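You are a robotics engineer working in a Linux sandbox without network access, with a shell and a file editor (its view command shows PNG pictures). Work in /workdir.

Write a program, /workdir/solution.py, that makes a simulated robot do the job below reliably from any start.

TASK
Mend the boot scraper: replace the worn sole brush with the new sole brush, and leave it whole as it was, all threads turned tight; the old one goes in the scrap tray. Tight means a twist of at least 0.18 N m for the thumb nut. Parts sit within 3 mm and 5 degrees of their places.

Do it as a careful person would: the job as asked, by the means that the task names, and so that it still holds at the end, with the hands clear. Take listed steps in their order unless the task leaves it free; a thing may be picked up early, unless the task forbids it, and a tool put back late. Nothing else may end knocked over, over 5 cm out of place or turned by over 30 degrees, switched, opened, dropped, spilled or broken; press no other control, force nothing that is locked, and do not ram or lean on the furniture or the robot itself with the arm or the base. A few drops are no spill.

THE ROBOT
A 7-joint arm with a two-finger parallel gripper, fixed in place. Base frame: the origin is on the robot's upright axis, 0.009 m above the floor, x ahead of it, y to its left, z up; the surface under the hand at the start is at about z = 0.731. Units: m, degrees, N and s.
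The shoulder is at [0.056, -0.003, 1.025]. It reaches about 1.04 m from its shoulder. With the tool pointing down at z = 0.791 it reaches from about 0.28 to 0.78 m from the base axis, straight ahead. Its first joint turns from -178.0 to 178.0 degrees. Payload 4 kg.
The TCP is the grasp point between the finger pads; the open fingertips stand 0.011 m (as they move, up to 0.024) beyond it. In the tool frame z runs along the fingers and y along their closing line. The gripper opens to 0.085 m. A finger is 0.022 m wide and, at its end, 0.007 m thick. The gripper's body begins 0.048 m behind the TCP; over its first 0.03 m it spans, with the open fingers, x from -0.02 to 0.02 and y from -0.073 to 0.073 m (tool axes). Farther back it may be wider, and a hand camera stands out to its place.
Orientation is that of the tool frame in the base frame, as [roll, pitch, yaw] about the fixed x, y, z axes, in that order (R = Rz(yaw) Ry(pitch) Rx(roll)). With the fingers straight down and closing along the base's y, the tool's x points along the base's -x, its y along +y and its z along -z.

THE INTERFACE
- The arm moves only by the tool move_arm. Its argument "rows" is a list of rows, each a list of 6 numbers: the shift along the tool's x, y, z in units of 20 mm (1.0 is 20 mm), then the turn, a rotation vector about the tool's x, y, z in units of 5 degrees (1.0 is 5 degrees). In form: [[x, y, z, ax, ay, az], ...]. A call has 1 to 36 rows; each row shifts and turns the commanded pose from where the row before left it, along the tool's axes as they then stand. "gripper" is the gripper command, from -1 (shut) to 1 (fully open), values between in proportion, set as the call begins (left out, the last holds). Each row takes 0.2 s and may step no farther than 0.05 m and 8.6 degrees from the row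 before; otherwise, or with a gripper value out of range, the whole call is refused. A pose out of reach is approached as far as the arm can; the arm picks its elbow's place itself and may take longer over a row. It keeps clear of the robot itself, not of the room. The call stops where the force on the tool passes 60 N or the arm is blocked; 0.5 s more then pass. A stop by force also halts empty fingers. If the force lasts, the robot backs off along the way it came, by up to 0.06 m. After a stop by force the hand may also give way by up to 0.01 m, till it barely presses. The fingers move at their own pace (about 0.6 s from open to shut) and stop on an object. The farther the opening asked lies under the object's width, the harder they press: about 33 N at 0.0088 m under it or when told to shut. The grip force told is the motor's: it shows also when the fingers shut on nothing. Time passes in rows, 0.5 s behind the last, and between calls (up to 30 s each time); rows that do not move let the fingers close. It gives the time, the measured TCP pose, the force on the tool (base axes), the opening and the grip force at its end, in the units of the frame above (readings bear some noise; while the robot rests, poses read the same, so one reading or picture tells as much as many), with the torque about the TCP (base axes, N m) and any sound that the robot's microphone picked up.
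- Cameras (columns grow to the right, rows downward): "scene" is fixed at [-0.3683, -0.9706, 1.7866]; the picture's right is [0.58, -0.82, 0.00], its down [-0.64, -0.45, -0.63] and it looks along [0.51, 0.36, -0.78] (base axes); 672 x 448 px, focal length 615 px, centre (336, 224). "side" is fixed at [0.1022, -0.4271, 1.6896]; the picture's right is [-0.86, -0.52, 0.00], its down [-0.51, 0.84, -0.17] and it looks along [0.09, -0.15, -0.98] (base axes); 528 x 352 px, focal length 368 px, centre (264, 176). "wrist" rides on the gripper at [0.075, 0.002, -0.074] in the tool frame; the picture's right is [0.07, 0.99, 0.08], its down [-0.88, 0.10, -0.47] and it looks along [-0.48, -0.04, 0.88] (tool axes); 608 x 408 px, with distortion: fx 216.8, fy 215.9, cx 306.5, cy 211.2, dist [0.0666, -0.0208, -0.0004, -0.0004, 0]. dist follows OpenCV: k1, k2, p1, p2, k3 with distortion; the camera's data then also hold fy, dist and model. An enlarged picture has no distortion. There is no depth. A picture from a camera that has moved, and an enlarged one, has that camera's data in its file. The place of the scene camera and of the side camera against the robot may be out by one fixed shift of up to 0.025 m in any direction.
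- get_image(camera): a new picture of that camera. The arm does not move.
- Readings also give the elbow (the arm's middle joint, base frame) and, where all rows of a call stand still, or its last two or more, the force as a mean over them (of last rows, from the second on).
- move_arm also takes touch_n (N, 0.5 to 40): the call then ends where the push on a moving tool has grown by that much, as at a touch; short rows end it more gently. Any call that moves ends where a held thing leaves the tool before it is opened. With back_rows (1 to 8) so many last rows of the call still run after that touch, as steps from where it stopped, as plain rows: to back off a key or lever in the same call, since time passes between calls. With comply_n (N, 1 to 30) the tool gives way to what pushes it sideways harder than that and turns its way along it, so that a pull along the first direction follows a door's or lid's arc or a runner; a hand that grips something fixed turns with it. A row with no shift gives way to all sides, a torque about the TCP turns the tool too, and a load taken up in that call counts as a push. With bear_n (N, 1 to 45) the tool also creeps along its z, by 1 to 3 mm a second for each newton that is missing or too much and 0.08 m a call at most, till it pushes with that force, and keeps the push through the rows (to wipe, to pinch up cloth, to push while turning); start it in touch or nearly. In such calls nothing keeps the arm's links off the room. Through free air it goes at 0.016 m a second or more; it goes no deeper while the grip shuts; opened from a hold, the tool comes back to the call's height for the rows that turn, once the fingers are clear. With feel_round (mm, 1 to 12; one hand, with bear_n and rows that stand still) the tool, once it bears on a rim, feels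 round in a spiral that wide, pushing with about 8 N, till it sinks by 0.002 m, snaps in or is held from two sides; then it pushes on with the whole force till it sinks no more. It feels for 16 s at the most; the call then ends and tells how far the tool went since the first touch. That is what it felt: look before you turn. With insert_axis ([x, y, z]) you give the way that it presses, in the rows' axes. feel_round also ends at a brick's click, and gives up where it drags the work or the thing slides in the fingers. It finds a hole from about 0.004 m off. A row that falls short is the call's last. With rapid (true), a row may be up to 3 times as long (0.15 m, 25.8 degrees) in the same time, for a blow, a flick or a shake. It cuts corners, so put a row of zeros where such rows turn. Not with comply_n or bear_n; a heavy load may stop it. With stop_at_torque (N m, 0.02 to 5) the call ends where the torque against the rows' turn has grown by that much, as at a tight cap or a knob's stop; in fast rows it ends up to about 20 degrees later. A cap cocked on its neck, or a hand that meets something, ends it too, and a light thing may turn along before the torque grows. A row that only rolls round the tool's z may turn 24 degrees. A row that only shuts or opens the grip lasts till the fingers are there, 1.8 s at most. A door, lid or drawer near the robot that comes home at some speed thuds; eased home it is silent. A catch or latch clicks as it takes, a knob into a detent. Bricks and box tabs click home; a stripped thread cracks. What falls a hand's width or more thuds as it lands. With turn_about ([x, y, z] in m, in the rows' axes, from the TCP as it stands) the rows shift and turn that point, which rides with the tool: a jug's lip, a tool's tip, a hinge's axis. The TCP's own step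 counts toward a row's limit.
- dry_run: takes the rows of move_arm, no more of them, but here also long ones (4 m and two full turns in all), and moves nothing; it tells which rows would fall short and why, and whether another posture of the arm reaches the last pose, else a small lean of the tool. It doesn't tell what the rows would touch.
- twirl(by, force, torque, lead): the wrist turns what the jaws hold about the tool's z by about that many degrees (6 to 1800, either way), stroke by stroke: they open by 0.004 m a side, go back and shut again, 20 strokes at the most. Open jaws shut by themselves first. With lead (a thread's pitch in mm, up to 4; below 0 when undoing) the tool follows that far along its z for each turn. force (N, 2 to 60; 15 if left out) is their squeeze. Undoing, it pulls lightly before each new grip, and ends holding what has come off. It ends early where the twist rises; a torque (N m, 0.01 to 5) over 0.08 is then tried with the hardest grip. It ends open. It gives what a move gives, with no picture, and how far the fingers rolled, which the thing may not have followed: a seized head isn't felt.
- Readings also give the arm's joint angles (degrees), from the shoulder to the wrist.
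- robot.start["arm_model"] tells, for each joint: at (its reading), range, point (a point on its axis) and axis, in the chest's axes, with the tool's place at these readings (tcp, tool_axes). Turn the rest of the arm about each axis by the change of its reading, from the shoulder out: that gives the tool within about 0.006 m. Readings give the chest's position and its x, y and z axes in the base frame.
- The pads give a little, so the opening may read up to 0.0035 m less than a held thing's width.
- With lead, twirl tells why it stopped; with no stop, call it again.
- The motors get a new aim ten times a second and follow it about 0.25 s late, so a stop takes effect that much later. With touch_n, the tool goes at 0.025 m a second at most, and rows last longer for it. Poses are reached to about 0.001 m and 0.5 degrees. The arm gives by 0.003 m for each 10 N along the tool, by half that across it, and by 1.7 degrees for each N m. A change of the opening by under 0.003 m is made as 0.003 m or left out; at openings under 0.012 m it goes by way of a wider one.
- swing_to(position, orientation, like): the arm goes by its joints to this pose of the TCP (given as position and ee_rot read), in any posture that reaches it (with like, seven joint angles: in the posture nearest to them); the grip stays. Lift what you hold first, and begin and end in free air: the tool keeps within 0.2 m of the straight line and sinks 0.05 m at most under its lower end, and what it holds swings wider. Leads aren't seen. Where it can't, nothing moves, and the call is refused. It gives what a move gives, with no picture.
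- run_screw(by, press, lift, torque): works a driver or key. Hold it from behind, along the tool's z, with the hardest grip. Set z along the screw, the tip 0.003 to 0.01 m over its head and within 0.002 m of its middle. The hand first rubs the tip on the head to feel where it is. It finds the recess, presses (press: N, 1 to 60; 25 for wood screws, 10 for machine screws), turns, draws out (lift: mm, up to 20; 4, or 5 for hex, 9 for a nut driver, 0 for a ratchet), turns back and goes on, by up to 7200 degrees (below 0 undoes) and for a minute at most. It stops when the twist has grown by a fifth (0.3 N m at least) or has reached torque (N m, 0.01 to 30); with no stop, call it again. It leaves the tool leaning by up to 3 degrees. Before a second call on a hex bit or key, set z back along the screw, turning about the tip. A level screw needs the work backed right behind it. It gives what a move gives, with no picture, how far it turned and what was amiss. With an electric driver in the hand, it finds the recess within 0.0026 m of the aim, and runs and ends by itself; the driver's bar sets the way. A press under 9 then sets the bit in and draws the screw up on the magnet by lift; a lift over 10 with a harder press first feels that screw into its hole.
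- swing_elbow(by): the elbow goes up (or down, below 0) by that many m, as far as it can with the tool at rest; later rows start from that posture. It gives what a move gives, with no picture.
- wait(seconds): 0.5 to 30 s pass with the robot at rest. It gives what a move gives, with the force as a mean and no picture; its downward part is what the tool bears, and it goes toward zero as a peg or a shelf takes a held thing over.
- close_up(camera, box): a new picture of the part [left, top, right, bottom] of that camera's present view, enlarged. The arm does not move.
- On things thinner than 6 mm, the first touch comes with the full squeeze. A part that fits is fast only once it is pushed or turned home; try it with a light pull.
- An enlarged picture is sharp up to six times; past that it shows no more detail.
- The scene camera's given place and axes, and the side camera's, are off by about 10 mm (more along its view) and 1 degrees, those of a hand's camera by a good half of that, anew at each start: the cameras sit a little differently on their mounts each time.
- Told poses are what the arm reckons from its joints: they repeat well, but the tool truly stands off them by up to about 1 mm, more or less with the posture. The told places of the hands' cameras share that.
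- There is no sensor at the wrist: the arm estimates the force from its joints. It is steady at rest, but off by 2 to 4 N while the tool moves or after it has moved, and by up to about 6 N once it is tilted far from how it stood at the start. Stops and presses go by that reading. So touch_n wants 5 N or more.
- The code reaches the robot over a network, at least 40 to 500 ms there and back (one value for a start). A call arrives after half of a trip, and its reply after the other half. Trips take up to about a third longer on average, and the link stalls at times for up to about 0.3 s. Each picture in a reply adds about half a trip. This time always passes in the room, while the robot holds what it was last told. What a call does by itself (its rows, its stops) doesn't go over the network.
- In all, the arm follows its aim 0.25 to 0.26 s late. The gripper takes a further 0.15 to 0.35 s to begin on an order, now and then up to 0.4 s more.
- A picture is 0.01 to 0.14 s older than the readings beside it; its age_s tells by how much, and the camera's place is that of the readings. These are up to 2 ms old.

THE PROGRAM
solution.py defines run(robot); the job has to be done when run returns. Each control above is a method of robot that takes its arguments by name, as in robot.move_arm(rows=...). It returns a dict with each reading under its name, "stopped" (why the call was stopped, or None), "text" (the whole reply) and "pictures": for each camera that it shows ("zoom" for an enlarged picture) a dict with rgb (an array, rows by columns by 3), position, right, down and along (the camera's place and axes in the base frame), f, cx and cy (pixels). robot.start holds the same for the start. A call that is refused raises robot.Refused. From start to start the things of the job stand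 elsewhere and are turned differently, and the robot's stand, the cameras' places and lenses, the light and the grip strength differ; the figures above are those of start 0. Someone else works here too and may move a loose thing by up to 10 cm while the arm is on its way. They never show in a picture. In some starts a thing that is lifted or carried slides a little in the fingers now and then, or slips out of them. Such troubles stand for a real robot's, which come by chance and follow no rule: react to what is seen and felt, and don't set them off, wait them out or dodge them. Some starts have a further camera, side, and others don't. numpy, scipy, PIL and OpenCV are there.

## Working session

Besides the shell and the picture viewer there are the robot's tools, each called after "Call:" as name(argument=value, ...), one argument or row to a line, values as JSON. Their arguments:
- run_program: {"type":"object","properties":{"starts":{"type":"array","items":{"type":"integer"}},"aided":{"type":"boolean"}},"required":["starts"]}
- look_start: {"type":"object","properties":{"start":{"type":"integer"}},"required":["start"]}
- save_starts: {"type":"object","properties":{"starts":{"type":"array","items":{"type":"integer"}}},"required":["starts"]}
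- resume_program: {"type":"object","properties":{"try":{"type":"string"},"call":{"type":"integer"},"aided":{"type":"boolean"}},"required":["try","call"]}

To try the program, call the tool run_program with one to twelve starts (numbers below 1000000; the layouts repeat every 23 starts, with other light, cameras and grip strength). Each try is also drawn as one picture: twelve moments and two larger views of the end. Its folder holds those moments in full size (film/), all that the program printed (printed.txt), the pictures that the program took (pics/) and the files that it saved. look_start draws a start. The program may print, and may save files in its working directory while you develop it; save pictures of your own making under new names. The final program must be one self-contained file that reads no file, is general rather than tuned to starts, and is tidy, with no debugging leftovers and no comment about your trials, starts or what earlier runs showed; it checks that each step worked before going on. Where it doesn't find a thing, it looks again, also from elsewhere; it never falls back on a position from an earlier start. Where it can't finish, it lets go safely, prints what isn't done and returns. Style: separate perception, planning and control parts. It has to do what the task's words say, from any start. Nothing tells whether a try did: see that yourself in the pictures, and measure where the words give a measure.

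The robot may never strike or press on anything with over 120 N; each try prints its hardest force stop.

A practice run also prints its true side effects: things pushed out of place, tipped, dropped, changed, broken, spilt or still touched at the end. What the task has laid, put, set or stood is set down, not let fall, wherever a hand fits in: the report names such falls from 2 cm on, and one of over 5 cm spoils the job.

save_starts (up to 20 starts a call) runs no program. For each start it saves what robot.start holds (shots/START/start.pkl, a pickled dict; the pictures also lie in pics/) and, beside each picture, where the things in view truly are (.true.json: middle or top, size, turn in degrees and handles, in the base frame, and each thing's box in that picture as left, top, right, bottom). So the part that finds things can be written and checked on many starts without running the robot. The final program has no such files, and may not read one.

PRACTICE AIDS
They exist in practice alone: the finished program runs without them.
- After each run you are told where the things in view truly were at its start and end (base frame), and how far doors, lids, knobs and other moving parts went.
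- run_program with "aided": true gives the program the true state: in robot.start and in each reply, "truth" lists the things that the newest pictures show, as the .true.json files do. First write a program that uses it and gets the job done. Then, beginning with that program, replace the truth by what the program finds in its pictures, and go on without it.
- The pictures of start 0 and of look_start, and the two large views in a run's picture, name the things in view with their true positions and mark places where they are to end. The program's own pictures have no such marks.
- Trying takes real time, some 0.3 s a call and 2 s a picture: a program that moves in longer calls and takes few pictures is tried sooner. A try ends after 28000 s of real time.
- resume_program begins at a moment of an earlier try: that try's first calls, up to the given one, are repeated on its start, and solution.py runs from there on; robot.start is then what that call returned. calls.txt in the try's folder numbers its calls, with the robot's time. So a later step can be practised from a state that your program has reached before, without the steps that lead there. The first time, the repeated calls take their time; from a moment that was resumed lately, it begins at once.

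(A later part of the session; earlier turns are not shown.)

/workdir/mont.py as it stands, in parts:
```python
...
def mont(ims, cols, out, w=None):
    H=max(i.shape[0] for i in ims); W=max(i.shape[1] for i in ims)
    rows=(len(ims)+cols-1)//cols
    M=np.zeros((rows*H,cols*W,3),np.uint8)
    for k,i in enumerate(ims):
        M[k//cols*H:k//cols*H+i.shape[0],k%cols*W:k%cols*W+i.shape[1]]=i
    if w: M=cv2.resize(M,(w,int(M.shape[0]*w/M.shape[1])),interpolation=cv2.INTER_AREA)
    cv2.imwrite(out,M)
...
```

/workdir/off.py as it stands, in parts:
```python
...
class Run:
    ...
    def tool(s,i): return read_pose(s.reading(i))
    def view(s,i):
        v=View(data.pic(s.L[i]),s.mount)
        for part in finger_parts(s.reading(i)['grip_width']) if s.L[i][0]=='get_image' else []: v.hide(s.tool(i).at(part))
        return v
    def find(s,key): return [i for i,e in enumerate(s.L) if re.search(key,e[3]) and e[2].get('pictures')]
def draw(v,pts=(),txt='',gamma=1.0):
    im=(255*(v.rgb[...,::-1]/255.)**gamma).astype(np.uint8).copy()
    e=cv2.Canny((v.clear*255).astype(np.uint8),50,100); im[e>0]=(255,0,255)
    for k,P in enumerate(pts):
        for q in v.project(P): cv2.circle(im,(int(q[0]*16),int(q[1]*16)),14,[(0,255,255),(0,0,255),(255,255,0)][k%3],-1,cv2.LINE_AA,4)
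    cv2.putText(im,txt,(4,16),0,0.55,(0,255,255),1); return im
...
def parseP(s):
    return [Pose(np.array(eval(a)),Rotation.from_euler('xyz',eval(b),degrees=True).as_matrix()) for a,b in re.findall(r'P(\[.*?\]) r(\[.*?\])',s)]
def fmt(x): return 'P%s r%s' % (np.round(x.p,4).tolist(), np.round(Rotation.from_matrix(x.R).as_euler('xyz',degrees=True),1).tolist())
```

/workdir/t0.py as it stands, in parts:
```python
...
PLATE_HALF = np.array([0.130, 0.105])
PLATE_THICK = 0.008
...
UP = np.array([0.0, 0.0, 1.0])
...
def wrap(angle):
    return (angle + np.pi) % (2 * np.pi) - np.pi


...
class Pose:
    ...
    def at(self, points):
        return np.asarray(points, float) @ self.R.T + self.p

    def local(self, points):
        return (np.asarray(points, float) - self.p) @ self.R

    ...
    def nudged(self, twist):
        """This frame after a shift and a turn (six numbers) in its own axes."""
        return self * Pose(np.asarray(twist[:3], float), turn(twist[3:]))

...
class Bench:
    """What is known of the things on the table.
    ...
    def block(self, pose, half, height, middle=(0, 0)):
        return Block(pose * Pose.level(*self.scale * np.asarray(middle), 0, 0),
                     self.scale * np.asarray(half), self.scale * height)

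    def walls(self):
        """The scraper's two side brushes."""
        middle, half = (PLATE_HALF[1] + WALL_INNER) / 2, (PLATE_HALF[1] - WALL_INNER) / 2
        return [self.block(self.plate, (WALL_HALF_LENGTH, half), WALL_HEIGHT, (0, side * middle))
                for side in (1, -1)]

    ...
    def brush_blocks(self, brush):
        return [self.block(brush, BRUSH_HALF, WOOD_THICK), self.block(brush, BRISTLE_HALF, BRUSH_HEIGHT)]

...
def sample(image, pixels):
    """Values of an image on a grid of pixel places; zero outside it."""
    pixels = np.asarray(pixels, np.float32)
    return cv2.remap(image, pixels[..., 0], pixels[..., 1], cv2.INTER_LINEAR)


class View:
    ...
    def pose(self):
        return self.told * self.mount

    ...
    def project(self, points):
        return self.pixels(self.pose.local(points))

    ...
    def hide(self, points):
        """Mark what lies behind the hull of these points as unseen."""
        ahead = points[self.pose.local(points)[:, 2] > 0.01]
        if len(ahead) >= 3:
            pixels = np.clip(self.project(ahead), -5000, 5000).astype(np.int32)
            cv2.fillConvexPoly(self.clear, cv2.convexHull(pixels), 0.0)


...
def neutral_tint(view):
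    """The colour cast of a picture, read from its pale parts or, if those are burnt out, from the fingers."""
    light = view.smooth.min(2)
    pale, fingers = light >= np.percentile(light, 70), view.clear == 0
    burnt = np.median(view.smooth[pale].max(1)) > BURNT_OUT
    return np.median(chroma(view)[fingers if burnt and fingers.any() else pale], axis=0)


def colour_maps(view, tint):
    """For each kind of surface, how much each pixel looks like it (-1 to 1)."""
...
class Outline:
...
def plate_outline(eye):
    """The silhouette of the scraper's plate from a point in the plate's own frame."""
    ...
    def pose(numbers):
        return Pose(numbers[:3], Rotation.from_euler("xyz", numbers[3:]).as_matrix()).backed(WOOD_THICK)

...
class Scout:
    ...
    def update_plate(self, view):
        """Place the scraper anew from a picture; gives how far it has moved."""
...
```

```bash
cd /workdir && ls && cat ed.py tr.sh off.py refit.py strays.py && ls runs | tail -30
```

```text
build.sh
data.py
devlib.py
e1.py
e2.py
e3.py
e4.py
e5.py
ed.py
mkstate.py
mont.py
off.py
old
p1.py
pics
refit.py
runs
shots
solution.py
src
start0
strays.py
summ.py
t0.py
t1.py
t2.py
t3.py
t4.py
t5.py
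t6.py
t7.py
t8.py
tr.sh
v
x1.py
x_common.py
import re
def sub(f, old, new, n=1):
    p='/workdir/src/'+f; s=open(p).read()
    assert s.count(old)>=1 and (n==0 or s.count(old)==n), (f, s.count(old), old[:80])
    open(p,'w').write(s.replace(old,new))
def swap(f, name, new):
    """replace a top-level function or a method (by name) with new text ('' deletes)"""
    p='/workdir/src/'+f; s=open(p).read()
    ms=list(re.finditer(r'^( *)def %s\('%re.escape(name), s, re.M)); assert len(ms)==1,(name,len(ms)); m=ms[0]
    ind=len(m[1]); e=re.compile(r'\n\n+(?= {0,%d}\S)|\n*\Z'%ind).search(s,m.end())
    open(p,'w').write(s[:m.start()]+new.strip('\n')+s[e.start():] if new else s[:m.start()]+s[e.end():])
#!/bin/bash
# compact trace view: tr.sh run [from] [to]
awk -v a=${2:-0} -v b=${3:-99999} '/^[0-9]+ w/{n=$1} n>=a&&n<=b' runs/$1/trace.txt | sed -e "s/ w[0-9]* / /" -e "s/'//g" -e 's/, /,/g' -e 's/: /:/g' -e 's/stopped in row \([0-9]*\):the force on the tool changed.*/TOUCH\1/' -e 's/EXTRA \[\(scene\|side\|wrist\|zoom\|picture\).*//' -e 's/^\([0-9]*\) [a-z_]*\//\1 /' -e 's/ move_arm//' -e 's/ \(get_image\|close_up\).*//' | { if [ -z "$J" ]; then sed -e 's/ j\[[^]]*\]//' -e 's/ M\[[^]]*\]//'; else cat; fi; } | cut -c1-${W:-210}
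# offline helpers on dev logs
from t0 import *; import data,re,mont,glob
class Run:
    def __init__(s,d):
        s.d=d=d if d.startswith('runs') else 'runs/'+d; s.L=data.log(d); t=open(d+'/trace.txt').read()
        m=re.findall(r'## calib P(\[.*?\]) r(\[.*?\])',t)[-1]; s.mount=Pose(np.array(eval(m[0])),Rotation.from_euler('xyz',eval(m[1]),degrees=True).as_matrix())
        m=re.findall(r'## plate P(\[.*?\]) r(\[.*?\]) ([0-9.]+)',t)[-1]; s.scale=float(m[2]); s.plate=Pose.level(*eval(m[0]),np.radians(eval(m[1])[2]))
    def reading(s,i):
        while 'position' not in s.L[i][2]: i-=1
        return s.L[i][2]
    def tool(s,i): return read_pose(s.reading(i))
    def view(s,i):
        v=View(data.pic(s.L[i]),s.mount)
        for part in finger_parts(s.reading(i)['grip_width']) if s.L[i][0]=='get_image' else []: v.hide(s.tool(i).at(part))
        return v
    def find(s,key): return [i for i,e in enumerate(s.L) if re.search(key,e[3]) and e[2].get('pictures')]
def draw(v,pts=(),txt='',gamma=1.0):
    im=(255*(v.rgb[...,::-1]/255.)**gamma).astype(np.uint8).copy()
    e=cv2.Canny((v.clear*255).astype(np.uint8),50,100); im[e>0]=(255,0,255)
    for k,P in enumerate(pts):
        for q in v.project(P): cv2.circle(im,(int(q[0]*16),int(q[1]*16)),14,[(0,255,255),(0,0,255),(255,255,0)][k%3],-1,cv2.LINE_AA,4)
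    cv2.putText(im,txt,(4,16),0,0.55,(0,255,255),1); return im
def wire(im,v,brush,scale,col=(0,255,255)):
    for part,c in zip(BRUSH_CORNERS,(col,(255,255,0))):
        P=v.project(brush.at(scale*part))
        for a in range(8):
            for k in (1,2,4):
                if not a&k: cv2.line(im,tuple((P[a]*16).astype(int).tolist()),tuple((P[a|k]*16).astype(int).tolist()),c,1,cv2.LINE_AA,4)
    return im
def parseP(s):
    return [Pose(np.array(eval(a)),Rotation.from_euler('xyz',eval(b),degrees=True).as_matrix()) for a,b in re.findall(r'P(\[.*?\]) r(\[.*?\])',s)]
def fmt(x): return 'P%s r%s' % (np.round(x.p,4).tolist(), np.round(Rotation.from_matrix(x.R).as_euler('xyz',degrees=True),1).tolist())
# refit logged stray cases offline: refit.py run:call ... | run (all cases)
from off import *; import sys
from multiprocessing import Pool
def cases(a):
    d=a.split(':')[0]; t=open(f'runs/{d}/trace.txt').read()
    al=[int(re.findall(r'\n(\d+) w',t[:m.start()])[-1]) for m in re.finditer(r'## stray ',t)]
    return [(d,i) for i in al if ':' not in a or str(i) in a.split(':')[1].split(',')]
def one(c):
    d,i=c; r=Run(d); t=open(r.d+'/trace.txt').read(); m=re.search(r'## stray (\[.*?\]).*',t[t.index('\n%d w'%i):]); Ps=parseP(m[0])
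    b=Bench(); b.scale=r.scale; b.plate=Ps[1]
    worn='scrap_worn' in r.L[i][3]; j=[k for k in r.find('learn_colours') if k<i][-1]; pre=t[:t.index('\n%d w'%j)]
    known=parseP(re.findall('## update_plate.*',pre)[-1])[1].shifted(r.scale*PLATE_THICK*UP) if worn else parseP(re.findall('## new brush.*',pre)[-1])[0]
    ks=[k for k in r.find('find_stray/.*look') if k<=i][-4:]; views=[r.view(k) for k in ks]; v0=r.view(j)
    for v in views+[v0]:
        for w in b.walls(): v.hide(w.points)
    col=brush_colours(v0,known,b.scale); P=find_stray_brush(views,col,b.scale,np.array(eval(m[1])))
    f=evidence_for(P,b.scale,views,[colour_evidence(v,col) for v in views])
    T=sum((data.truth(r.L[k],'worn sole brush' if worn else 'new sole brush') for k in ks),[])
    cc=P.at([0,0,.022*r.scale]); e=np.round((cc-T[0]['centre'])*1000).astype(int).tolist() if T else None
    dy=T and round((np.degrees(P.yaw)-T[0]['yaw'])%180-90)
    txt=' '.join(map(str,(d[9:],i,'worn' if worn else 'new',fmt(b.plate.inverse*P).replace(', ',','),'err',e,'yaw',dy,'tilt',round(np.degrees(np.arccos(P.R[2,2]))),T and T[0]['tilt'],'m %.2f'%(f.sum()/max(np.count_nonzero(f),len(f)/2,1)))))
    ims=[]
    for v in (views[0],views[2]):
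        x,y=np.clip(v.project(np.array(T[0]['centre']) if T else cc).astype(int),120,v.size-120); ev=colour_evidence(v,col)
        for im in (wire(draw(v),v,P,r.scale),(np.dstack([ev[2],ev[1],ev[1]])*127+128).astype(np.uint8)):
            im=im[y-120:y+120,x-120:x+120].copy(); cv2.putText(im,f'{d[9:]} {i}',(4,16),0,.55,(0,0,255),2); ims.append(im)
    return txt,ims
if __name__=='__main__':
    out=Pool(2).map(one,sum((cases(a) for a in sys.argv[1:]),[]),1)
    for t,_ in out: print(t)
    mont.mont(sum((i for _,i in out),[])[:48],8,'v/a.png')
from off import *; import sys
ims=[]
for d in sys.argv[1:]:
    r=Run(d); t=open(r.d+'/trace.txt').read()
    for m in re.finditer(r'## stray .*\n## match (.*)',t):
        i=int(re.findall(r'\n(\d+) w',t[:m.start()])[-1]); P=parseP(m[0])[0]
        name='worn sole brush' if 'scrap_worn' in r.L[i][3] else 'new sole brush'
        ks=[k for k in r.find('find_stray/look') if k<=i][-4:]
        T=sum((data.truth(r.L[k],name) for k in ks),[])
        c=P.at([0,0,.022*r.scale]); tilt=np.degrees(np.arccos(P.R[2,2]))
        nxt=re.search(r'## way (.*)',t[m.end():]); g=parseP(nxt[0])[2] if nxt else IDENTITY
        e=np.round((c-T[0]['centre'])*1000).astype(int).tolist() if T else None
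        print(d[4:],i,name[:4],fmt(r.plate.inverse*P).replace(', ',','),'err',e,'tilt',round(tilt),T and T[0]['tilt'],'m',m[1][1:5],'cost',nxt and nxt[1].split()[-1])
        if T and (T[0]['tilt']>4 or max(map(abs,e))>3):
            for k in (ks[0],ks[2]):
                v=r.view(k); im=wire(draw(v),v,P,r.scale); x,y=np.clip(v.project(c).astype(int),130,v.size-130); im=im[y-130:y+130,x-130:x+130].copy()
                cv2.putText(im,f'{d[9:]} {i}',(4,16),0,.55,(0,0,255),2); ims.append(im)
if ims: mont.mont(ims,6,'v/a.png')
010_start7
011_start4
012_start4
013_start4
014_start4
015_start4
016_start0
016_start1
016_start10
016_start11
016_start12
016_start14
016_start18
016_start19
016_start2
016_start5
016_start6
016_start8
018_start10
018_start12
018_start13
018_start14
018_start15
018_start16
018_start17
018_start18
018_start20
018_start21
018_start22
018_start7
```

```bash
cd /workdir && grep -n "slide_scraper\|Could not" runs/018_start7/trace.txt | cut -c1-330 | head -70
```

```text
46:34 w30 remove_nut/take_nut/draw_scraper_in/slide_scraper/learn_colours/look get_image {'camera': 'wrist'}
48:35 w31 remove_nut/take_nut/draw_scraper_in/slide_scraper/grip_brush/fly/travel/send move_arm {'rows': 2, 'gripper': 0.562} t32.2 [0.218, -0.554, 0.8929] [-179.8, -25.2, -66.0] F[-0.4, 2.2, -1.3] M[-0.37, -0.27, -0.05] w0.0664 g0.0 j[-58, 32, 28, 103, -44, 29, 48] 
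49:36 w32 remove_nut/take_nut/draw_scraper_in/slide_scraper/grip_brush/fly/travel/send move_arm {'rows': 6} t34.0 [0.2167, -0.5538, 0.8308] [-180.0, -25.0, -66.0] F[0.0, 2.7, -0.1] M[-0.32, -0.15, -0.02] w0.0664 g0.1 j[-65, 38, 18, 106, -51, 20, 57] 
50:37 w33 remove_nut/take_nut/draw_scraper_in/slide_scraper/grip_brush/creep/send move_arm {'rows': 14, 'touch_n': 8} t37.4 [0.2268, -0.5774, 0.7766] [-180.0, -25.0, -65.9] F[0.1, 1.3, -0.5] M[-0.17, -0.09, -0.09] w0.0664 g0.0 j[-69, 46, 11, 102, -55, 14, 61] 
51:38 w34 remove_nut/take_nut/draw_scraper_in/slide_scraper/grip_brush/look get_image {'camera': 'wrist'}
53:39 w37 remove_nut/take_nut/draw_scraper_in/slide_scraper/grip_brush/grip/set_opening move_arm {'rows': 1, 'gripper': -1.0} t39.1 [0.2271, -0.5772, 0.7768] [180.0, -25.2, -65.5] F[-0.71, 2.13, -0.48] M[-0.08, -0.24, -0.12] w0.0504 g41.0 j[-70, 46, 10, 102, -55, 14, 62] 
54:40 w38 remove_nut/take_nut/draw_scraper_in/slide_scraper/grip_brush/grip/settle move_arm {'rows': 1} t39.9 [0.2271, -0.5772, 0.7768] [180.0, -25.2, -65.5] F[-0.44, 2.32, 0.33] M[-0.11, 0.17, -0.15] w0.0504 g40.8 j[-70, 46, 10, 102, -55, 14, 62] 
55:41 w45 remove_nut/take_nut/draw_scraper_in/slide_scraper/send move_arm {'rows': 16, 'touch_n': 25} t43.7 [0.1947, -0.5282, 0.7776] [180.0, -25.8, -65.1] F[6.6, -10.4, -0.6] M[-0.26, -0.36, 0.18] w0.0504 g40.8 j[-85, 42, -9, 113, -56, 1, 71] 
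56:42 w47 remove_nut/take_nut/draw_scraper_in/slide_scraper/release/set_opening move_arm {'rows': 1, 'gripper': 0.562} t45.3 [0.1948, -0.5282, 0.7784] [180.0, -25.9, -65.1] F[-0.59, 1.46, -1.24] M[-0.23, -0.24, -0.09] w0.0669 g0.1 j[-86, 42, -9, 113, -56, 0, 71] 
57:43 w48 remove_nut/take_nut/draw_scraper_in/slide_scraper/release/send move_arm {'rows': 8} t47.4 [0.1793, -0.5, 0.832] [-179.9, -24.9, -65.6] F[0.2, 2.4, -0.8] M[-0.47, -0.01, -0.05] w0.0669 g0.1 j[-76, 32, 6, 117, -53, 12, 65] 
324:210 w874 put_scraper_back/slide_scraper/learn_colours/look get_image {'camera': 'wrist'}
327:211 w875 put_scraper_back/slide_scraper/grip_brush/fly/travel/send move_arm {'rows': 6, 'gripper': 0.562} t939.2 [0.162, -0.4802, 0.8924] [179.9, -44.9, -65.5] F[0.3, 1.9, -0.6] M[-0.27, -0.04, -0.02] w0.0664 g0.0 j[-118, 31, -40, 135, -8, -22, 33] 
328:212 w876 put_scraper_back/slide_scraper/grip_brush/fly/travel/send move_arm {'rows': 6} t941.0 [0.162, -0.481, 0.8176] [179.9, -44.8, -65.6] F[-0.9, 1.0, -0.9] M[-0.25, -0.42, 0.19] w0.0664 g0.1 j[-114, 46, -36, 137, -7, -38, 38] 
329:213 w877 put_scraper_back/slide_scraper/grip_brush/creep/send move_arm {'rows': 12, 'touch_n': 8} t944.0 [0.1786, -0.4901, 0.7762] [-180.0, -44.8, -65.6] F[0.4, 2.2, 0.0] M[-0.34, -0.15, 0.02] w0.0664 g0.0 j[-109, 54, -33, 135, -6, -45, 38] 
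330:214 w878 put_scraper_back/slide_scraper/grip_brush/look get_image {'camera': 'wrist'}
332:215 w880 put_scraper_back/slide_scraper/grip_brush/grip/set_opening move_arm {'rows': 1, 'gripper': -1.0} t945.8 [0.1773, -0.4901, 0.7759] [179.9, -45.2, -65.3] F[-1.33, 1.56, -0.62] M[-0.49, 0.11, -0.43] w0.0504 g40.7 j[-110, 55, -33, 135, -5, -46, 38] 
333:216 w882 put_scraper_back/slide_scraper/grip_brush/grip/settle move_arm {'rows': 1} t946.5 [0.1773, -0.4901, 0.7759] [-180.0, -45.2, -65.4] F[-2.56, 0.8, -0.73] M[-0.3, -0.26, 0.62] w0.0504 g41.0 j[-110, 55, -33, 135, -5, -46, 38] 
334:217 w887 put_scraper_back/slide_scraper/send move_arm {'rows': 14, 'touch_n': 25} t949.0 [0.1937, -0.5098, 0.7746] [-179.8, -44.7, -66.2] F[3.9, -3.8, -1.8] M[-0.4, -0.24, -0.41] w0.0504 g40.7 j[-106, 54, -32, 131, -8, -42, 37] stopped in row 9: the force on the tool changed by as much as was aske
335:218 w889 put_scraper_back/slide_scraper/release/set_opening move_arm {'rows': 1, 'gripper': 0.562} t951.0 [0.1938, -0.5096, 0.7745] [-179.8, -44.7, -66.2] F[-0.12, 1.95, -1.07] M[-0.31, -0.22, -0.08] w0.0671 g0.1 j[-106, 54, -32, 131, -9, -42, 37] 
336:219 w890 put_scraper_back/slide_scraper/release/send move_arm {'rows': 8} t953.1 [0.1736, -0.4786, 0.8181] [-180.0, -45.3, -65.3] F[-0.1, 2.3, -1.2] M[-0.34, -0.38, -0.03] w0.0671 g0.0 j[-111, 46, -35, 137, -6, -40, 35] 
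347:223 w893 put_scraper_back/slide_scraper/learn_colours/look get_image {'camera': 'wrist'}
349:224 w894 put_scraper_back/slide_scraper/grip_brush/fly/travel/send move_arm {'rows': 5, 'gripper': 0.562} t959.2 [0.1843, -0.489, 0.8927] [-180.0, -25.1, -66.2] F[1.1, 1.0, -0.4] M[-0.28, -0.15, 0.0] w0.0671 g0.0 j[-77, 24, 3, 115, -22, 18, 33] 
350:225 w895 put_scraper_back/slide_scraper/grip_brush/fly/travel/send move_arm {'rows': 6} t961.0 [0.1852, -0.4886, 0.8312] [-180.0, -25.0, -66.2] F[0.2, 1.6, -1.1] M[-0.31, -0.16, 0.06] w0.0671 g0.0 j[-83, 32, -5, 118, -25, 6, 37] 
351:226 w896 put_scraper_back/slide_scraper/grip_brush/creep/send move_arm {'rows': 15, 'touch_n': 8} t964.6 [0.1957, -0.5124, 0.7771] [-180.0, -25.0, -66.2] F[-0.6, 2.3, -0.5] M[-0.37, -0.26, 0.11] w0.0671 g0.0 j[-84, 41, -9, 115, -25, 0, 38] 
352:227 w897 put_scraper_back/slide_scraper/grip_brush/look get_image {'camera': 'wrist'}
354:228 w900 put_scraper_back/slide_scraper/grip_brush/grip/set_opening move_arm {'rows': 1, 'gripper': -1.0} t966.8 [0.1952, -0.5124, 0.777] [179.9, -25.0, -66.2] F[-1.74, 1.54, -0.22] M[-0.37, 0.23, -0.25] w0.0504 g40.3 j[-84, 41, -8, 115, -25, -1, 37] 
355:229 w902 put_scraper_back/slide_scraper/grip_brush/grip/settle move_arm {'rows': 1} t967.5 [0.1952, -0.5124, 0.777] [179.8, -25.0, -66.2] F[-3.23, 0.69, -0.03] M[-0.04, -0.17, 0.02] w0.0504 g40.6 j[-84, 41, -8, 115, -25, -1, 37] 
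356:230 w905 put_scraper_back/slide_scraper/send move_arm {'rows': 9, 'touch_n': 25} t969.1 [0.1988, -0.5171, 0.7765] [179.8, -25.0, -66.4] F[4.7, -6.8, -0.4] M[-0.31, -0.67, 0.2] w0.0504 g40.4 j[-83, 41, -8, 114, -25, 0, 37] stopped in row 5: the force on the tool changed by as much as was aske
357:231 w908 put_scraper_back/slide_scraper/release/set_opening move_arm {'rows': 1, 'gripper': 0.562} t971.1 [0.1988, -0.517, 0.7764] [179.8, -25.0, -66.4] F[0.12, 0.98, -0.4] M[-0.33, -0.29, -0.07] w0.066 g0.0 j[-83, 41, -7, 114, -25, 0, 37] 
358:232 w909 put_scraper_back/slide_scraper/release/send move_arm {'rows': 9} t973.5 [0.1861, -0.4894, 0.8312] [-179.7, -25.1, -66.2] F[-0.3, 1.4, -1.8] M[-0.27, -0.21, 0.04] w0.066 g0.1 j[-84, 32, -6, 118, -24, 6, 36] 
367:236 w911 put_scraper_back/slide_scraper/learn_colours/look get_image {'camera': 'wrist'}
369:237 w912 put_scraper_back/slide_scraper/grip_brush/fly/travel/send move_arm {'rows': 5, 'gripper': 0.562} t978.4 [0.193, -0.5032, 0.8925] [-179.9, -24.8, -66.6] F[0.6, 1.9, 0.0] M[-0.28, -0.08, -0.02] w0.066 g0.1 j[-76, 25, 4, 112, -20, 19, 30] 
370:238 w913 put_scraper_back/slide_scraper/grip_brush/fly/travel/send move_arm {'rows': 6} t980.2 [0.194, -0.5037, 0.8312] [-179.9, -25.1, -66.6] F[0.6, 2.4, 0.6] M[-0.29, -0.07, -0.03] w0.066 g0.2 j[-81, 33, -4, 116, -23, 8, 34] 
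371:239 w914 put_scraper_back/slide_scraper/grip_brush/creep/send move_arm {'rows': 15, 'touch_n': 8} t983.7 [0.2043, -0.5271, 0.7771] [-179.9, -25.2, -66.6] F[-0.5, 1.6, -0.6] M[-0.3, -0.33, 0.05] w0.066 g0.0 j[-82, 42, -7, 112, -23, 1, 34] 
372:240 w915 put_scraper_back/slide_scraper/grip_brush/look get_image {'camera': 'wrist'}
374:241 w918 put_scraper_back/slide_scraper/grip_brush/grip/set_opening move_arm {'rows': 1, 'gripper': -1.0} t985.6 [0.2031, -0.5274, 0.7774] [179.9, -25.2, -66.6] F[-1.39, 1.56, -0.11] M[-0.07, -0.26, -0.01] w0.0504 g40.7 j[-82, 42, -6, 112, -23, 1, 34] 
375:242 w919 put_scraper_back/slide_scraper/grip_brush/grip/settle move_arm {'rows': 1} t986.4 [0.2031, -0.5274, 0.7774] [179.9, -25.2, -66.6] F[-2.05, 1.41, -0.02] M[-0.63, -0.24, 0.1] w0.0504 g40.7 j[-82, 42, -6, 112, -23, 1, 34] 
376:243 w922 put_scraper_back/slide_scraper/send move_arm {'rows': 8, 'touch_n': 25} t988.0 [0.2072, -0.5319, 0.7769] [179.9, -24.7, -66.8] F[1.7, -6.8, -0.3] M[-0.44, 0.07, -0.35] w0.0504 g40.4 j[-80, 42, -5, 111, -23, 3, 34] stopped in row 5: the force on the tool changed by as much as was aske
377:244 w925 put_scraper_back/slide_scraper/release/set_opening move_arm {'rows': 1, 'gripper': 0.562} t990.0 [0.2073, -0.5319, 0.7769] [179.9, -24.7, -66.8] F[-0.74, 1.39, -0.18] M[-0.26, -0.13, -0.01] w0.0669 g0.0 j[-80, 42, -5, 111, -23, 3, 34] 
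378:245 w926 put_scraper_back/slide_scraper/release/send move_arm {'rows': 9} t992.4 [0.1945, -0.5044, 0.832] [179.9, -25.2, -66.7] F[0.0, 2.3, -1.0] M[-0.41, -0.22, -0.04] w0.0669 g0.1 j[-80, 33, -3, 116, -23, 7, 33] 
379:Could not leave the scraper where it stood: the scraper did not slide back.
393:252 w929 put_scraper_back/slide_scraper/learn_colours/look get_image {'camera': 'wrist'}
395:253 w930 put_scraper_back/slide_scraper/grip_brush/fly/travel/send move_arm {'rows': 5, 'gripper': 0.562} t1000.5 [0.1974, -0.5071, 0.8926] [-180.0, -25.2, -66.8] F[0.9, 2.1, -1.9] M[-0.39, 0.01, -0.08] w0.0669 g0.0 j[-75, 26, 4, 112, -20, 19, 29] 
396:254 w931 put_scraper_back/slide_scraper/grip_brush/fly/travel/send move_arm {'rows': 6} t1002.3 [0.1974, -0.5076, 0.8309] [-180.0, -24.9, -66.8] F[-0.9, 0.6, -0.8] M[-0.17, -0.3, 0.13] w0.0669 g0.0 j[-80, 33, -3, 115, -23, 8, 33] 
397:255 w933 put_scraper_back/slide_scraper/grip_brush/creep/send move_arm {'rows': 15, 'touch_n': 8} t1005.9 [0.208, -0.5307, 0.7768] [-180.0, -24.9, -66.8] F[-0.3, 2.4, 0.3] M[-0.34, -0.19, 0.12] w0.0669 g0.1 j[-81, 42, -6, 111, -22, 2, 33] 
398:256 w933 put_scraper_back/slide_scraper/grip_brush/look get_image {'camera': 'wrist'}
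400:257 w936 put_scraper_back/slide_scraper/grip_brush/grip/set_opening move_arm {'rows': 1, 'gripper': -1.0} t1007.6 [0.2063, -0.5308, 0.7772] [179.8, -24.9, -66.8] F[-1.4, 1.78, 0.04] M[-0.44, -0.3, 0.29] w0.0504 g41.3 j[-81, 42, -5, 111, -22, 2, 33] 
401:258 w937 put_scraper_back/slide_scraper/grip_brush/grip/settle move_arm {'rows': 1} t1008.4 [0.2063, -0.5308, 0.7772] [179.8, -24.9, -66.8] F[-2.39, 1.05, -0.22] M[-0.4, 0.38, -0.2] w0.0504 g40.5 j[-80, 42, -5, 111, -23, 2, 33] 
402:259 w940 put_scraper_back/slide_scraper/send move_arm {'rows': 7, 'touch_n': 25} t1010.4 [0.2118, -0.5398, 0.7769] [-180.0, -23.7, -67.0] F[-9.4, 21.0, 8.4] M[-0.34, 0.11, 0.07] w0.0504 g40.7 j[-78, 43, -2, 108, -23, 6, 32] 
403:260 w943 put_scraper_back/slide_scraper/release/set_opening move_arm {'rows': 1, 'gripper': 0.562} t1012.4 [0.2118, -0.5398, 0.7769] [179.9, -23.7, -67.0] F[-1.19, 2.03, -0.53] M[-0.42, -0.28, 0.07] w0.0669 g0.0 j[-78, 43, -2, 108, -23, 6, 32] 
404:261 w944 put_scraper_back/slide_scraper/release/send move_arm {'rows': 9} t1014.7 [0.2056, -0.5272, 0.8312] [179.9, -24.7, -67.0] F[-0.4, 2.0, -0.9] M[-0.35, -0.27, 0.01] w0.0669 g0.0 j[-77, 35, 0, 110, -22, 11, 31] 
413:265 w946 put_scraper_back/slide_scraper/learn_colours/look get_image {'camera': 'wrist'}
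415:266 w947 put_scraper_back/slide_scraper/grip_brush/fly/travel/send move_arm {'rows': 2, 'gripper': 0.562} t1018.3 [0.2089, -0.5291, 0.8924] [-179.9, -25.3, -67.0] F[-0.5, 2.2, -0.4] M[-0.31, -0.21, -0.03] w0.0669 g0.0 j[-73, 28, 6, 108, -20, 21, 28] 
416:267 w948 put_scraper_back/slide_scraper/grip_brush/fly/travel/send move_arm {'rows': 6} t1020.0 [0.2074, -0.5299, 0.8311] [-179.9, -25.1, -67.2] F[0.0, 1.6, -0.8] M[-0.19, -0.16, -0.02] w0.0669 g0.0 j[-77, 35, 0, 110, -23, 11, 32] 
417:268 w949 put_scraper_back/slide_scraper/grip_brush/creep/send move_arm {'rows': 14, 'touch_n': 8} t1023.4 [0.218, -0.5531, 0.7768] [-179.9, -25.1, -66.7] F[0.3, 0.7, -0.9] M[-0.12, -0.11, 0.01] w0.0669 g0.1 j[-79, 44, -3, 107, -23, 5, 33] 
418:269 w950 put_scraper_back/slide_scraper/grip_brush/look get_image {'camera': 'wrist'}
420:270 w952 put_scraper_back/slide_scraper/grip_brush/grip/set_opening move_arm {'rows': 1, 'gripper': -1.0} t1025.2 [0.2171, -0.5532, 0.7768] [179.9, -25.1, -66.7] F[-1.09, 0.6, -0.61] M[0.04, -0.64, 0.24] w0.0504 g40.7 j[-78, 44, -3, 107, -23, 5, 32] 
421:271 w953 put_scraper_back/slide_scraper/grip_brush/grip/settle move_arm {'rows': 1} t1025.9 [0.2171, -0.5532, 0.7768] [179.9, -25.1, -66.8] F[-2.26, 0.31, -0.56] M[0.02, 0.04, -0.23] w0.0504 g40.7 j[-78, 44, -3, 107, -23, 5, 32] 
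422:272 w956 put_scraper_back/slide_scraper/send move_arm {'rows': 5, 'touch_n': 25} t1027.5 [0.2172, -0.5535, 0.7768] [-180.0, -24.2, -66.8] F[-8.8, 18.0, 6.8] M[-0.12, -0.09, -0.07] w0.0504 g40.5 j[-77, 44, -2, 106, -23, 7, 32] 
423:273 w958 put_scraper_back/slide_scraper/release/set_opening move_arm {'rows': 1, 'gripper': 0.562} t1029.1 [0.2173, -0.5534, 0.7768] [179.9, -24.2, -66.8] F[-0.46, 0.99, -0.67] M[-0.21, -0.23, -0.01] w0.0669 g0.0 j[-77, 44, -2, 106, -23, 7, 32] 
424:274 w959 put_scraper_back/slide_scraper/release/send move_arm {'rows': 8} t1031.2 [0.2106, -0.5403, 0.8318] [179.9, -25.1, -66.8] F[-1.0, 2.2, -0.9] M[-0.36, -0.28, 0.14] w0.0669 g0.1 j[-76, 36, 1, 108, -22, 12, 31] 
429:278 w961 put_scraper_back/slide_scraper/learn_colours/look get_image {'camera': 'wrist'}
431:279 w962 put_scraper_back/slide_scraper/grip_brush/fly/travel/send move_arm {'rows': 2, 'gripper': 0.562} t1035.0 [0.2078, -0.5296, 0.8922] [180.0, -25.2, -66.7] F[1.3, 2.0, -0.4] M[-0.31, -0.05, 0.05] w0.0669 g0.1 j[-73, 28, 6, 107, -21, 21, 29] 
432:280 w962 put_scraper_back/slide_scraper/grip_brush/fly/travel/send move_arm {'rows': 6} t1036.7 [0.2081, -0.5298, 0.8307] [-179.9, -25.1, -66.7] F[0.5, 0.9, 0.3] M[-0.17, 0.03, -0.01] w0.0669 g0.1 j[-77, 35, 0, 110, -23, 11, 32] 
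433:281 w964 put_scraper_back/slide_scraper/grip_brush/creep/send move_arm {'rows': 14, 'touch_n': 8} t1040.1 [0.2187, -0.5536, 0.7765] [-179.9, -25.1, -66.7] F[-0.1, 2.5, -0.2] M[-0.41, -0.01, 0.1] w0.0669 g0.1 j[-78, 44, -3, 107, -24, 5, 33] 
434:282 w964 put_scraper_back/slide_scraper/grip_brush/look get_image {'camera': 'wrist'}
436:283 w966 put_scraper_back/slide_scraper/grip_brush/grip/set_opening move_arm {'rows': 1, 'gripper': -1.0} t1041.9 [0.2173, -0.5541, 0.7767] [179.9, -25.1, -66.8] F[-1.41, 2.1, 0.09] M[-0.63, 0.33, -0.17] w0.0504 g40.3 j[-78, 44, -3, 107, -24, 5, 33] 
437:284 w968 put_scraper_back/slide_scraper/grip_brush/grip/settle move_arm {'rows': 1} t1042.7 [0.2173, -0.5541, 0.7767] [179.8, -25.2, -66.8] F[-2.5, 1.63, 0.15] M[-0.17, -0.01, 0.36] w0.0504 g40.8 j[-78, 44, -3, 107, -24, 5, 33] 
438:285 w971 put_scraper_back/slide_scraper/send move_arm {'rows': 5, 'touch_n': 25} t1044.2 [0.2175, -0.5544, 0.7767] [179.9, -24.3, -66.8] F[-9.6, 19.3, 7.4] M[-0.35, 0.13, 0.01] w0.0504 g40.6 j[-77, 44, -1, 106, -24, 7, 32] 
439:286 w973 put_scraper_back/slide_scraper/release/set_opening move_arm {'rows': 1, 'gripper': 0.562} t1046.2 [0.2176, -0.5544, 0.7767] [179.8, -24.3, -66.8] F[-0.4, 1.76, 0.09] M[-0.32, 0.05, 0.07] w0.0669 g0.0 j[-77, 44, -1, 106, -23, 7, 32] 
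```

```bash
cd /workdir && cat mkstate.py x_common.py data.py | cut -c1-250 && python3 - <<'E'
from off import *
for d in sorted(glob.glob('runs/01[68]_*')):
    t=open(d+'/trace.txt').read(); last=None
    for m in re.finditer(r'\n(\d+) w\d+ (\S+) get_image.*\n(?:   TRUE.*\n)*## update_plate (.*)',t):
        P=parseP(m[3]); 
        if 'lower_onto' in m[2] and last: print(d[5:],m[1],np.round((last.inverse*P[0]).p*1000,1)[:2],round(np.degrees(wrap(P[0].yaw-last.yaw)),1),re.findall(r'\] (-?\d\.\d+) ',m[3]))
        if len(P)>1: last=P[1]
E
```

```text
from off import *; import sys,pickle
R=Run(sys.argv[1]); st,T,pl,b=data.bench(int(sys.argv[1].split('start')[1])%23)
s=dict(R.L[0][2]); w=dict(s['pictures']['wrist']); w['rgb']=w['rgb'][:8,:8]; s['pictures']={'wrist':w}; s.pop('truth',None)
tint=neutral_tint(R.view(R.find('search/look')[0])); z=R.plate.p[2]
t=lambda P:(P.p,P.R)
print('STATE=%r'%pickle.dumps(dict(start=s,mount=t(R.mount),scale=R.scale,plate=t(R.plate),tray=t(b.tray.at_height(z)),new=t(b.new_brush.at_height(z)),tint=tint)).hex())
def setup(robot, d):
    import sys; sys.path.insert(0,'/workdir')
    import pickle
    S=pickle.loads(bytes.fromhex(STATE))
    st=dict(robot.start); st['arm_model']=S['start']['arm_model']
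    pl=Planner(S['start'])
    job=Job.__new__(Job)
    r=robot.get_image(camera='wrist'); robot.start=dict(robot.start,pictures=r['pictures'])
    job.planner=pl; job.arm=Arm(robot,pl); job.bench=b=Bench(); job.scout=Scout(job.arm,pl,b)
    job.arm.mount=Pose(*S['mount']); b.scale=S['scale']; b.plate=Pose(*S['plate']); b.tray=Pose(*S['tray']); b.new_brush=Pose(*S['new']); job.scout.tint=S['tint']
    return job
def tb(robot,n='new sole brush'):
    r=robot.get_image(camera='wrist'); t=r['truth']; t=t['things'] if isinstance(t,dict) else t
    x=[x for x in t if x['name']==n]; print([(q['centre'],q['yaw'],q['tilt']) for q in x]); return x and x[0]
import pickle, json, glob, numpy as np
def starts(): return sorted(int(p.split('/')[-1]) for p in glob.glob('shots/*'))
def load(s):
    st=pickle.load(open(f'shots/{s}/start.pkl','rb'))
    T=sum((json.load(open(f))['things'] for f in sorted(glob.glob(f'shots/{s}/pics/*.true.json'))),[])
    return st,T
def get(T,n): return [t for t in T if t['name']==n and 'centre' in t]
import cv2
def log(d):
    L=pickle.load(open(d+'/log.pkl','rb'))
    for n,kw,r,w in L:
        for p in (r.get('pictures') or {}).values():
            if p['rgb'].ndim<3: p['rgb']=cv2.imdecode(p['rgb'],1)
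    return L
def pic(e): return list(e[2]['pictures'].values())[0]
def truth(e,n):
    t=e[2].get('truth') or []
    if isinstance(t,dict): t=t['things']
    return get(t,n)
def bench(s):
    import t0
    st,T=load(s); pl=t0.Planner(st); b=t0.Bench()
    T=T+[dict(t,centre=t["top"],foot_top_z=[t["top"][2]-.004]) for t in T if "top" in t]
    def P(n):
        t=get(T,n)[0]; return pl.outward(t0.Pose.level(*t['centre'][:2],t['foot_top_z'][0],np.radians(t['yaw']+90)))
    b.plate=P('boot scraper'); b.tray=P('scrap tray'); b.new_brush=P('new sole brush'); b.scale=get(T,'boot scraper')[0]['size'][1]/.26
    return st,T,pl,b
016_start0 123 [0. 0.] -0.2 ['0.5708']
016_start1 122 [ 2.8 -0.4] -0.3 ['0.5943']
016_start11 121 [ 2.8 -0. ] 0.0 ['0.631']
016_start8 121 [ 2.8 -0.6] -0.3 ['0.5892']
018_start10 143 [ 1.9 -0.6] 0.5 ['0.5017']
018_start10 264 [ 1.9 -0.6] -0.4 ['0.439']
018_start12 180 [0. 0.] -0.2 ['0.5747']
018_start13 136 [0. 0.] -0.2 ['0.5139']
018_start13 187 [3.5 5.3] 2.9 ['0.501']
018_start13 238 [0. 0.] -0.1 ['0.5198']
018_start14 207 [0. 0.] -0.0 ['0.4237']
018_start15 120 [-1.7  1. ] -0.1 ['0.5468']
018_start16 120 [0. 0.] 0.3 ['0.4622']
018_start16 171 [4.3 1.2] -83.7 ['0.2697']
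018_start16 222 [4.3 1.2] -83.7 ['0.2733']
018_start16 273 [ 5.9 -1.1] -83.7 ['0.2804']
018_start16 324 [ 3.9 -0.7] -83.8 ['0.275']
018_start16 375 [0. 0.] 0.3 ['0.4828']
018_start18 135 [2.  0.2] 0.5 ['0.5764']
018_start20 119 [2. 0.] 0.2 ['0.5787']
018_start21 119 [0. 0.] 0.5 ['0.5817']
018_start22 118 [2.  0.1] -0.1 ['0.5324']
018_start22 169 [10.9 16.8] 9.9 ['0.4523']
018_start22 221 [0. 0.] -0.1 ['0.5801']
018_start7 135 [0. 0.] 0.3 ['0.5916']
```

```bash
cd /workdir && python3 - <<'E'
from off import *
ims=[]
for d,i in (('018_start16',120),('018_start16',171),('018_start22',169),('018_start22',118),('018_start13',187),('018_start13',238)):
    r=Run(d); t=open(r.d+'/trace.txt').read(); pre=t[:t.index('\n%d w'%i)]
    brush=parseP(re.findall('## held brush.*',pre)[-1])[0]
    v=r.view(i); b=Bench(); b.scale=r.scale
    for bl in b.brush_blocks(brush): v.hide(bl.points)
    ims.append(draw(v,[b.block(r.plate,PLATE_HALF,PLATE_THICK).points],f'{d} {i}'))
    print(d,i,fmt(brush.inverse*r.tool(i)),fmt(r.plate.inverse*brush))
mont.mont(ims,2,'v/a.png')
E
```

```text
018_start16 120 P[-0.071, -0.0002, 0.0271] r[-180.0, -24.9, 0.1] P[0.0002, -0.0002, 0.1095] r[0.4, 0.1, 0.0]
018_start16 171 P[-0.0713, 0.0001, 0.0268] r[179.9, -24.7, -0.1] P[-0.0004, -0.0003, 0.1087] r[-0.1, 0.0, -0.1]
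018_start22 169 P[-0.0706, -0.0001, 0.0272] r[-180.0, -24.9, -0.1] P[-0.0004, -0.0002, 0.1147] r[0.2, -0.0, 0.2]
018_start22 118 P[-0.0709, 0.0006, 0.0271] r[179.9, -24.8, -0.1] P[-0.0006, 0.0006, 0.1131] r[-0.0, 0.1, 0.3]
018_start13 187 P[-0.0709, -0.0002, 0.0276] r[-179.8, -25.0, 0.1] P[-0.0002, 0.0005, 0.1086] r[0.1, 0.2, 0.0]
018_start13 238 P[-0.0716, -0.0001, 0.027] r[-180.0, -24.9, 0.2] P[0.0012, 0.0006, 0.1081] r[0.2, -0.1, -0.1]
```

View /workdir/v/a.png

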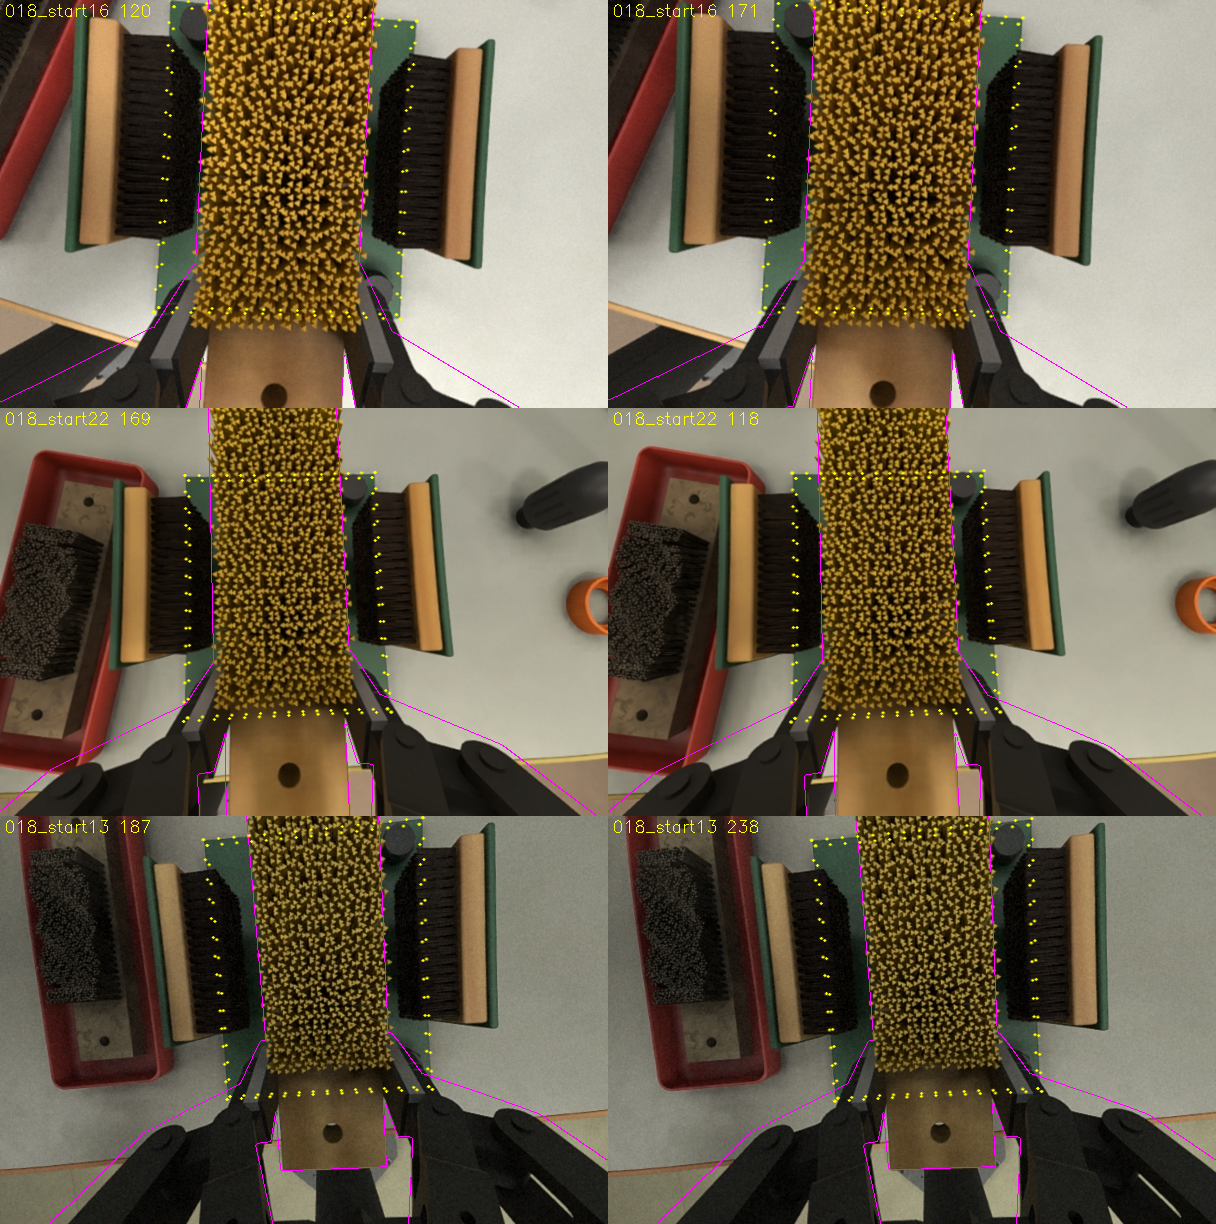

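```bash
cd /workdir && cat > t9.py <<'E'
from off import *
def share(view,plate,scale):
    outline=plate_outline(plate.local(view.pose.p)/scale)
    green=colour_maps(view,tint)['green']
    inward=np.cross(UP,outline.along)
    pts=plate.at(scale*(outline.points+np.array([0.004,-0.004])[:,None,None]*inward))
    ins,out=sample(green,view.project(pts))
    seen=(ins!=0)&(out!=0); ok=((ins-out)/2); ends=abs(outline.along[:,1])>.5
    return [round(float(ok[seen&k].mean()),2) if (seen&k).sum()>2 else 9 for k in (ends,~ends)],(seen&ends).sum(),(seen&~ends).sum()
rng=np.random.default_rng(0)
for d in sorted(glob.glob('runs/01[68]_*')):
    try: r=Run(d)
    except Exception: continue
    t=open(r.d+'/trace.txt').read(); tint=neutral_tint(r.view(r.find('search/.*look')[0]))
    for m in list(re.finditer(r'\n(\d+) w\d+ (\S+lower_onto\S+) get_image.*\n(?:   TRUE.*\n)*## update_plate',t))[:2]:
        i=int(m[1]); pre=t[:m.start()]
        brush=parseP(re.findall('## held brush P.*',pre)[-1])[0]; plate=[p for p in map(parseP,re.findall('## update_plate.*',pre)) if len(p)>1][-1][1]
        v=r.view(i); b=Bench(); b.scale=r.scale; b.plate=plate
        for bl in b.brush_blocks(brush)+b.walls(): v.hide(bl.points)
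        print(d[5:],i,share(v,plate,r.scale),[min(share(v,plate.nudged([x,y,0,0,0,0]),r.scale)[0]) for x,y in ((.012,0),(-.012,0),(0,.012),(0,-.012),(.05,0),(0,.05))])
E
OMP_NUM_THREADS=1 python3 t9.py
```

```text
016_start0 123 ([0.88, 0.95], np.int64(19), np.int64(36)) [0.02, 0.01, -0.01, -0.16, 0.02, -0.23]
016_start1 122 ([0.78, 0.98], np.int64(21), np.int64(32)) [0.0, -0.04, -0.14, -0.07, 0.02, 0.06]
016_start11 121 ([0.88, 0.95], np.int64(24), np.int64(38)) [0.05, -0.05, 0.0, -0.16, 0.05, -0.0]
016_start8 121 ([0.89, 1.0], np.int64(20), np.int64(30)) [-0.0, -0.13, -0.03, -0.02, 0.02, 0.0]
018_start10 143 ([0.66, 0.97], np.int64(15), np.int64(32)) [0.0, 0.02, -0.06, -0.15, 0.0, 0.0]
018_start10 264 ([0.77, 0.89], np.int64(21), np.int64(30)) [0.04, 0.01, -0.06, -0.14, 0.04, 0.0]
018_start12 180 ([0.86, 0.99], np.int64(24), np.int64(38)) [0.01, -0.12, -0.02, -0.26, -0.03, -0.23]
018_start13 136 ([0.66, 0.97], np.int64(18), np.int64(30)) [0.0, -0.05, -0.1, -0.02, 0.06, -0.01]
018_start13 187 ([0.67, 0.97], np.int64(16), np.int64(32)) [0.04, -0.04, -0.15, -0.05, 0.01, -0.0]
018_start14 207 ([0.55, 0.65], np.int64(20), np.int64(34)) [0.04, 0.03, 0.06, -0.15, -0.01, 0.0]
018_start15 120 ([0.84, 0.99], np.int64(19), np.int64(26)) [-0.0, -0.06, -0.14, -0.1, 0.07, -0.04]
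018_start16 120 ([0.85, 0.97], np.int64(12), np.int64(34)) [-0.03, -0.04, -0.08, -0.12, -0.08, -0.01]
018_start16 171 ([0.73, 1.0], np.int64(13), np.int64(31)) [-0.07, -0.01, -0.1, -0.13, -0.18, 0.0]
018_start18 135 ([0.79, 0.93], np.int64(23), np.int64(36)) [0.04, -0.05, -0.11, -0.14, -0.04, -0.01]
018_start20 119 ([0.82, 0.98], np.int64(20), np.int64(34)) [0.01, -0.01, -0.11, -0.12, 0.01, -0.02]
018_start21 119 ([0.78, 0.97], np.int64(19), np.int64(35)) [0.05, -0.1, -0.05, -0.17, 0.01, 0.0]
018_start22 118 ([0.59, 0.94], np.int64(16), np.int64(24)) [0.0, -0.09, -0.19, 0.01, 0.01, -0.0]
018_start22 169 ([0.6, 0.9], np.int64(15), np.int64(25)) [0.0, -0.01, -0.16, 0.01, 0.0, 0.0]
018_start7 135 ([0.86, 0.94], np.int64(19), np.int64(33)) [0.02, -0.03, 0.0, -0.09, -0.0, -0.16]
```

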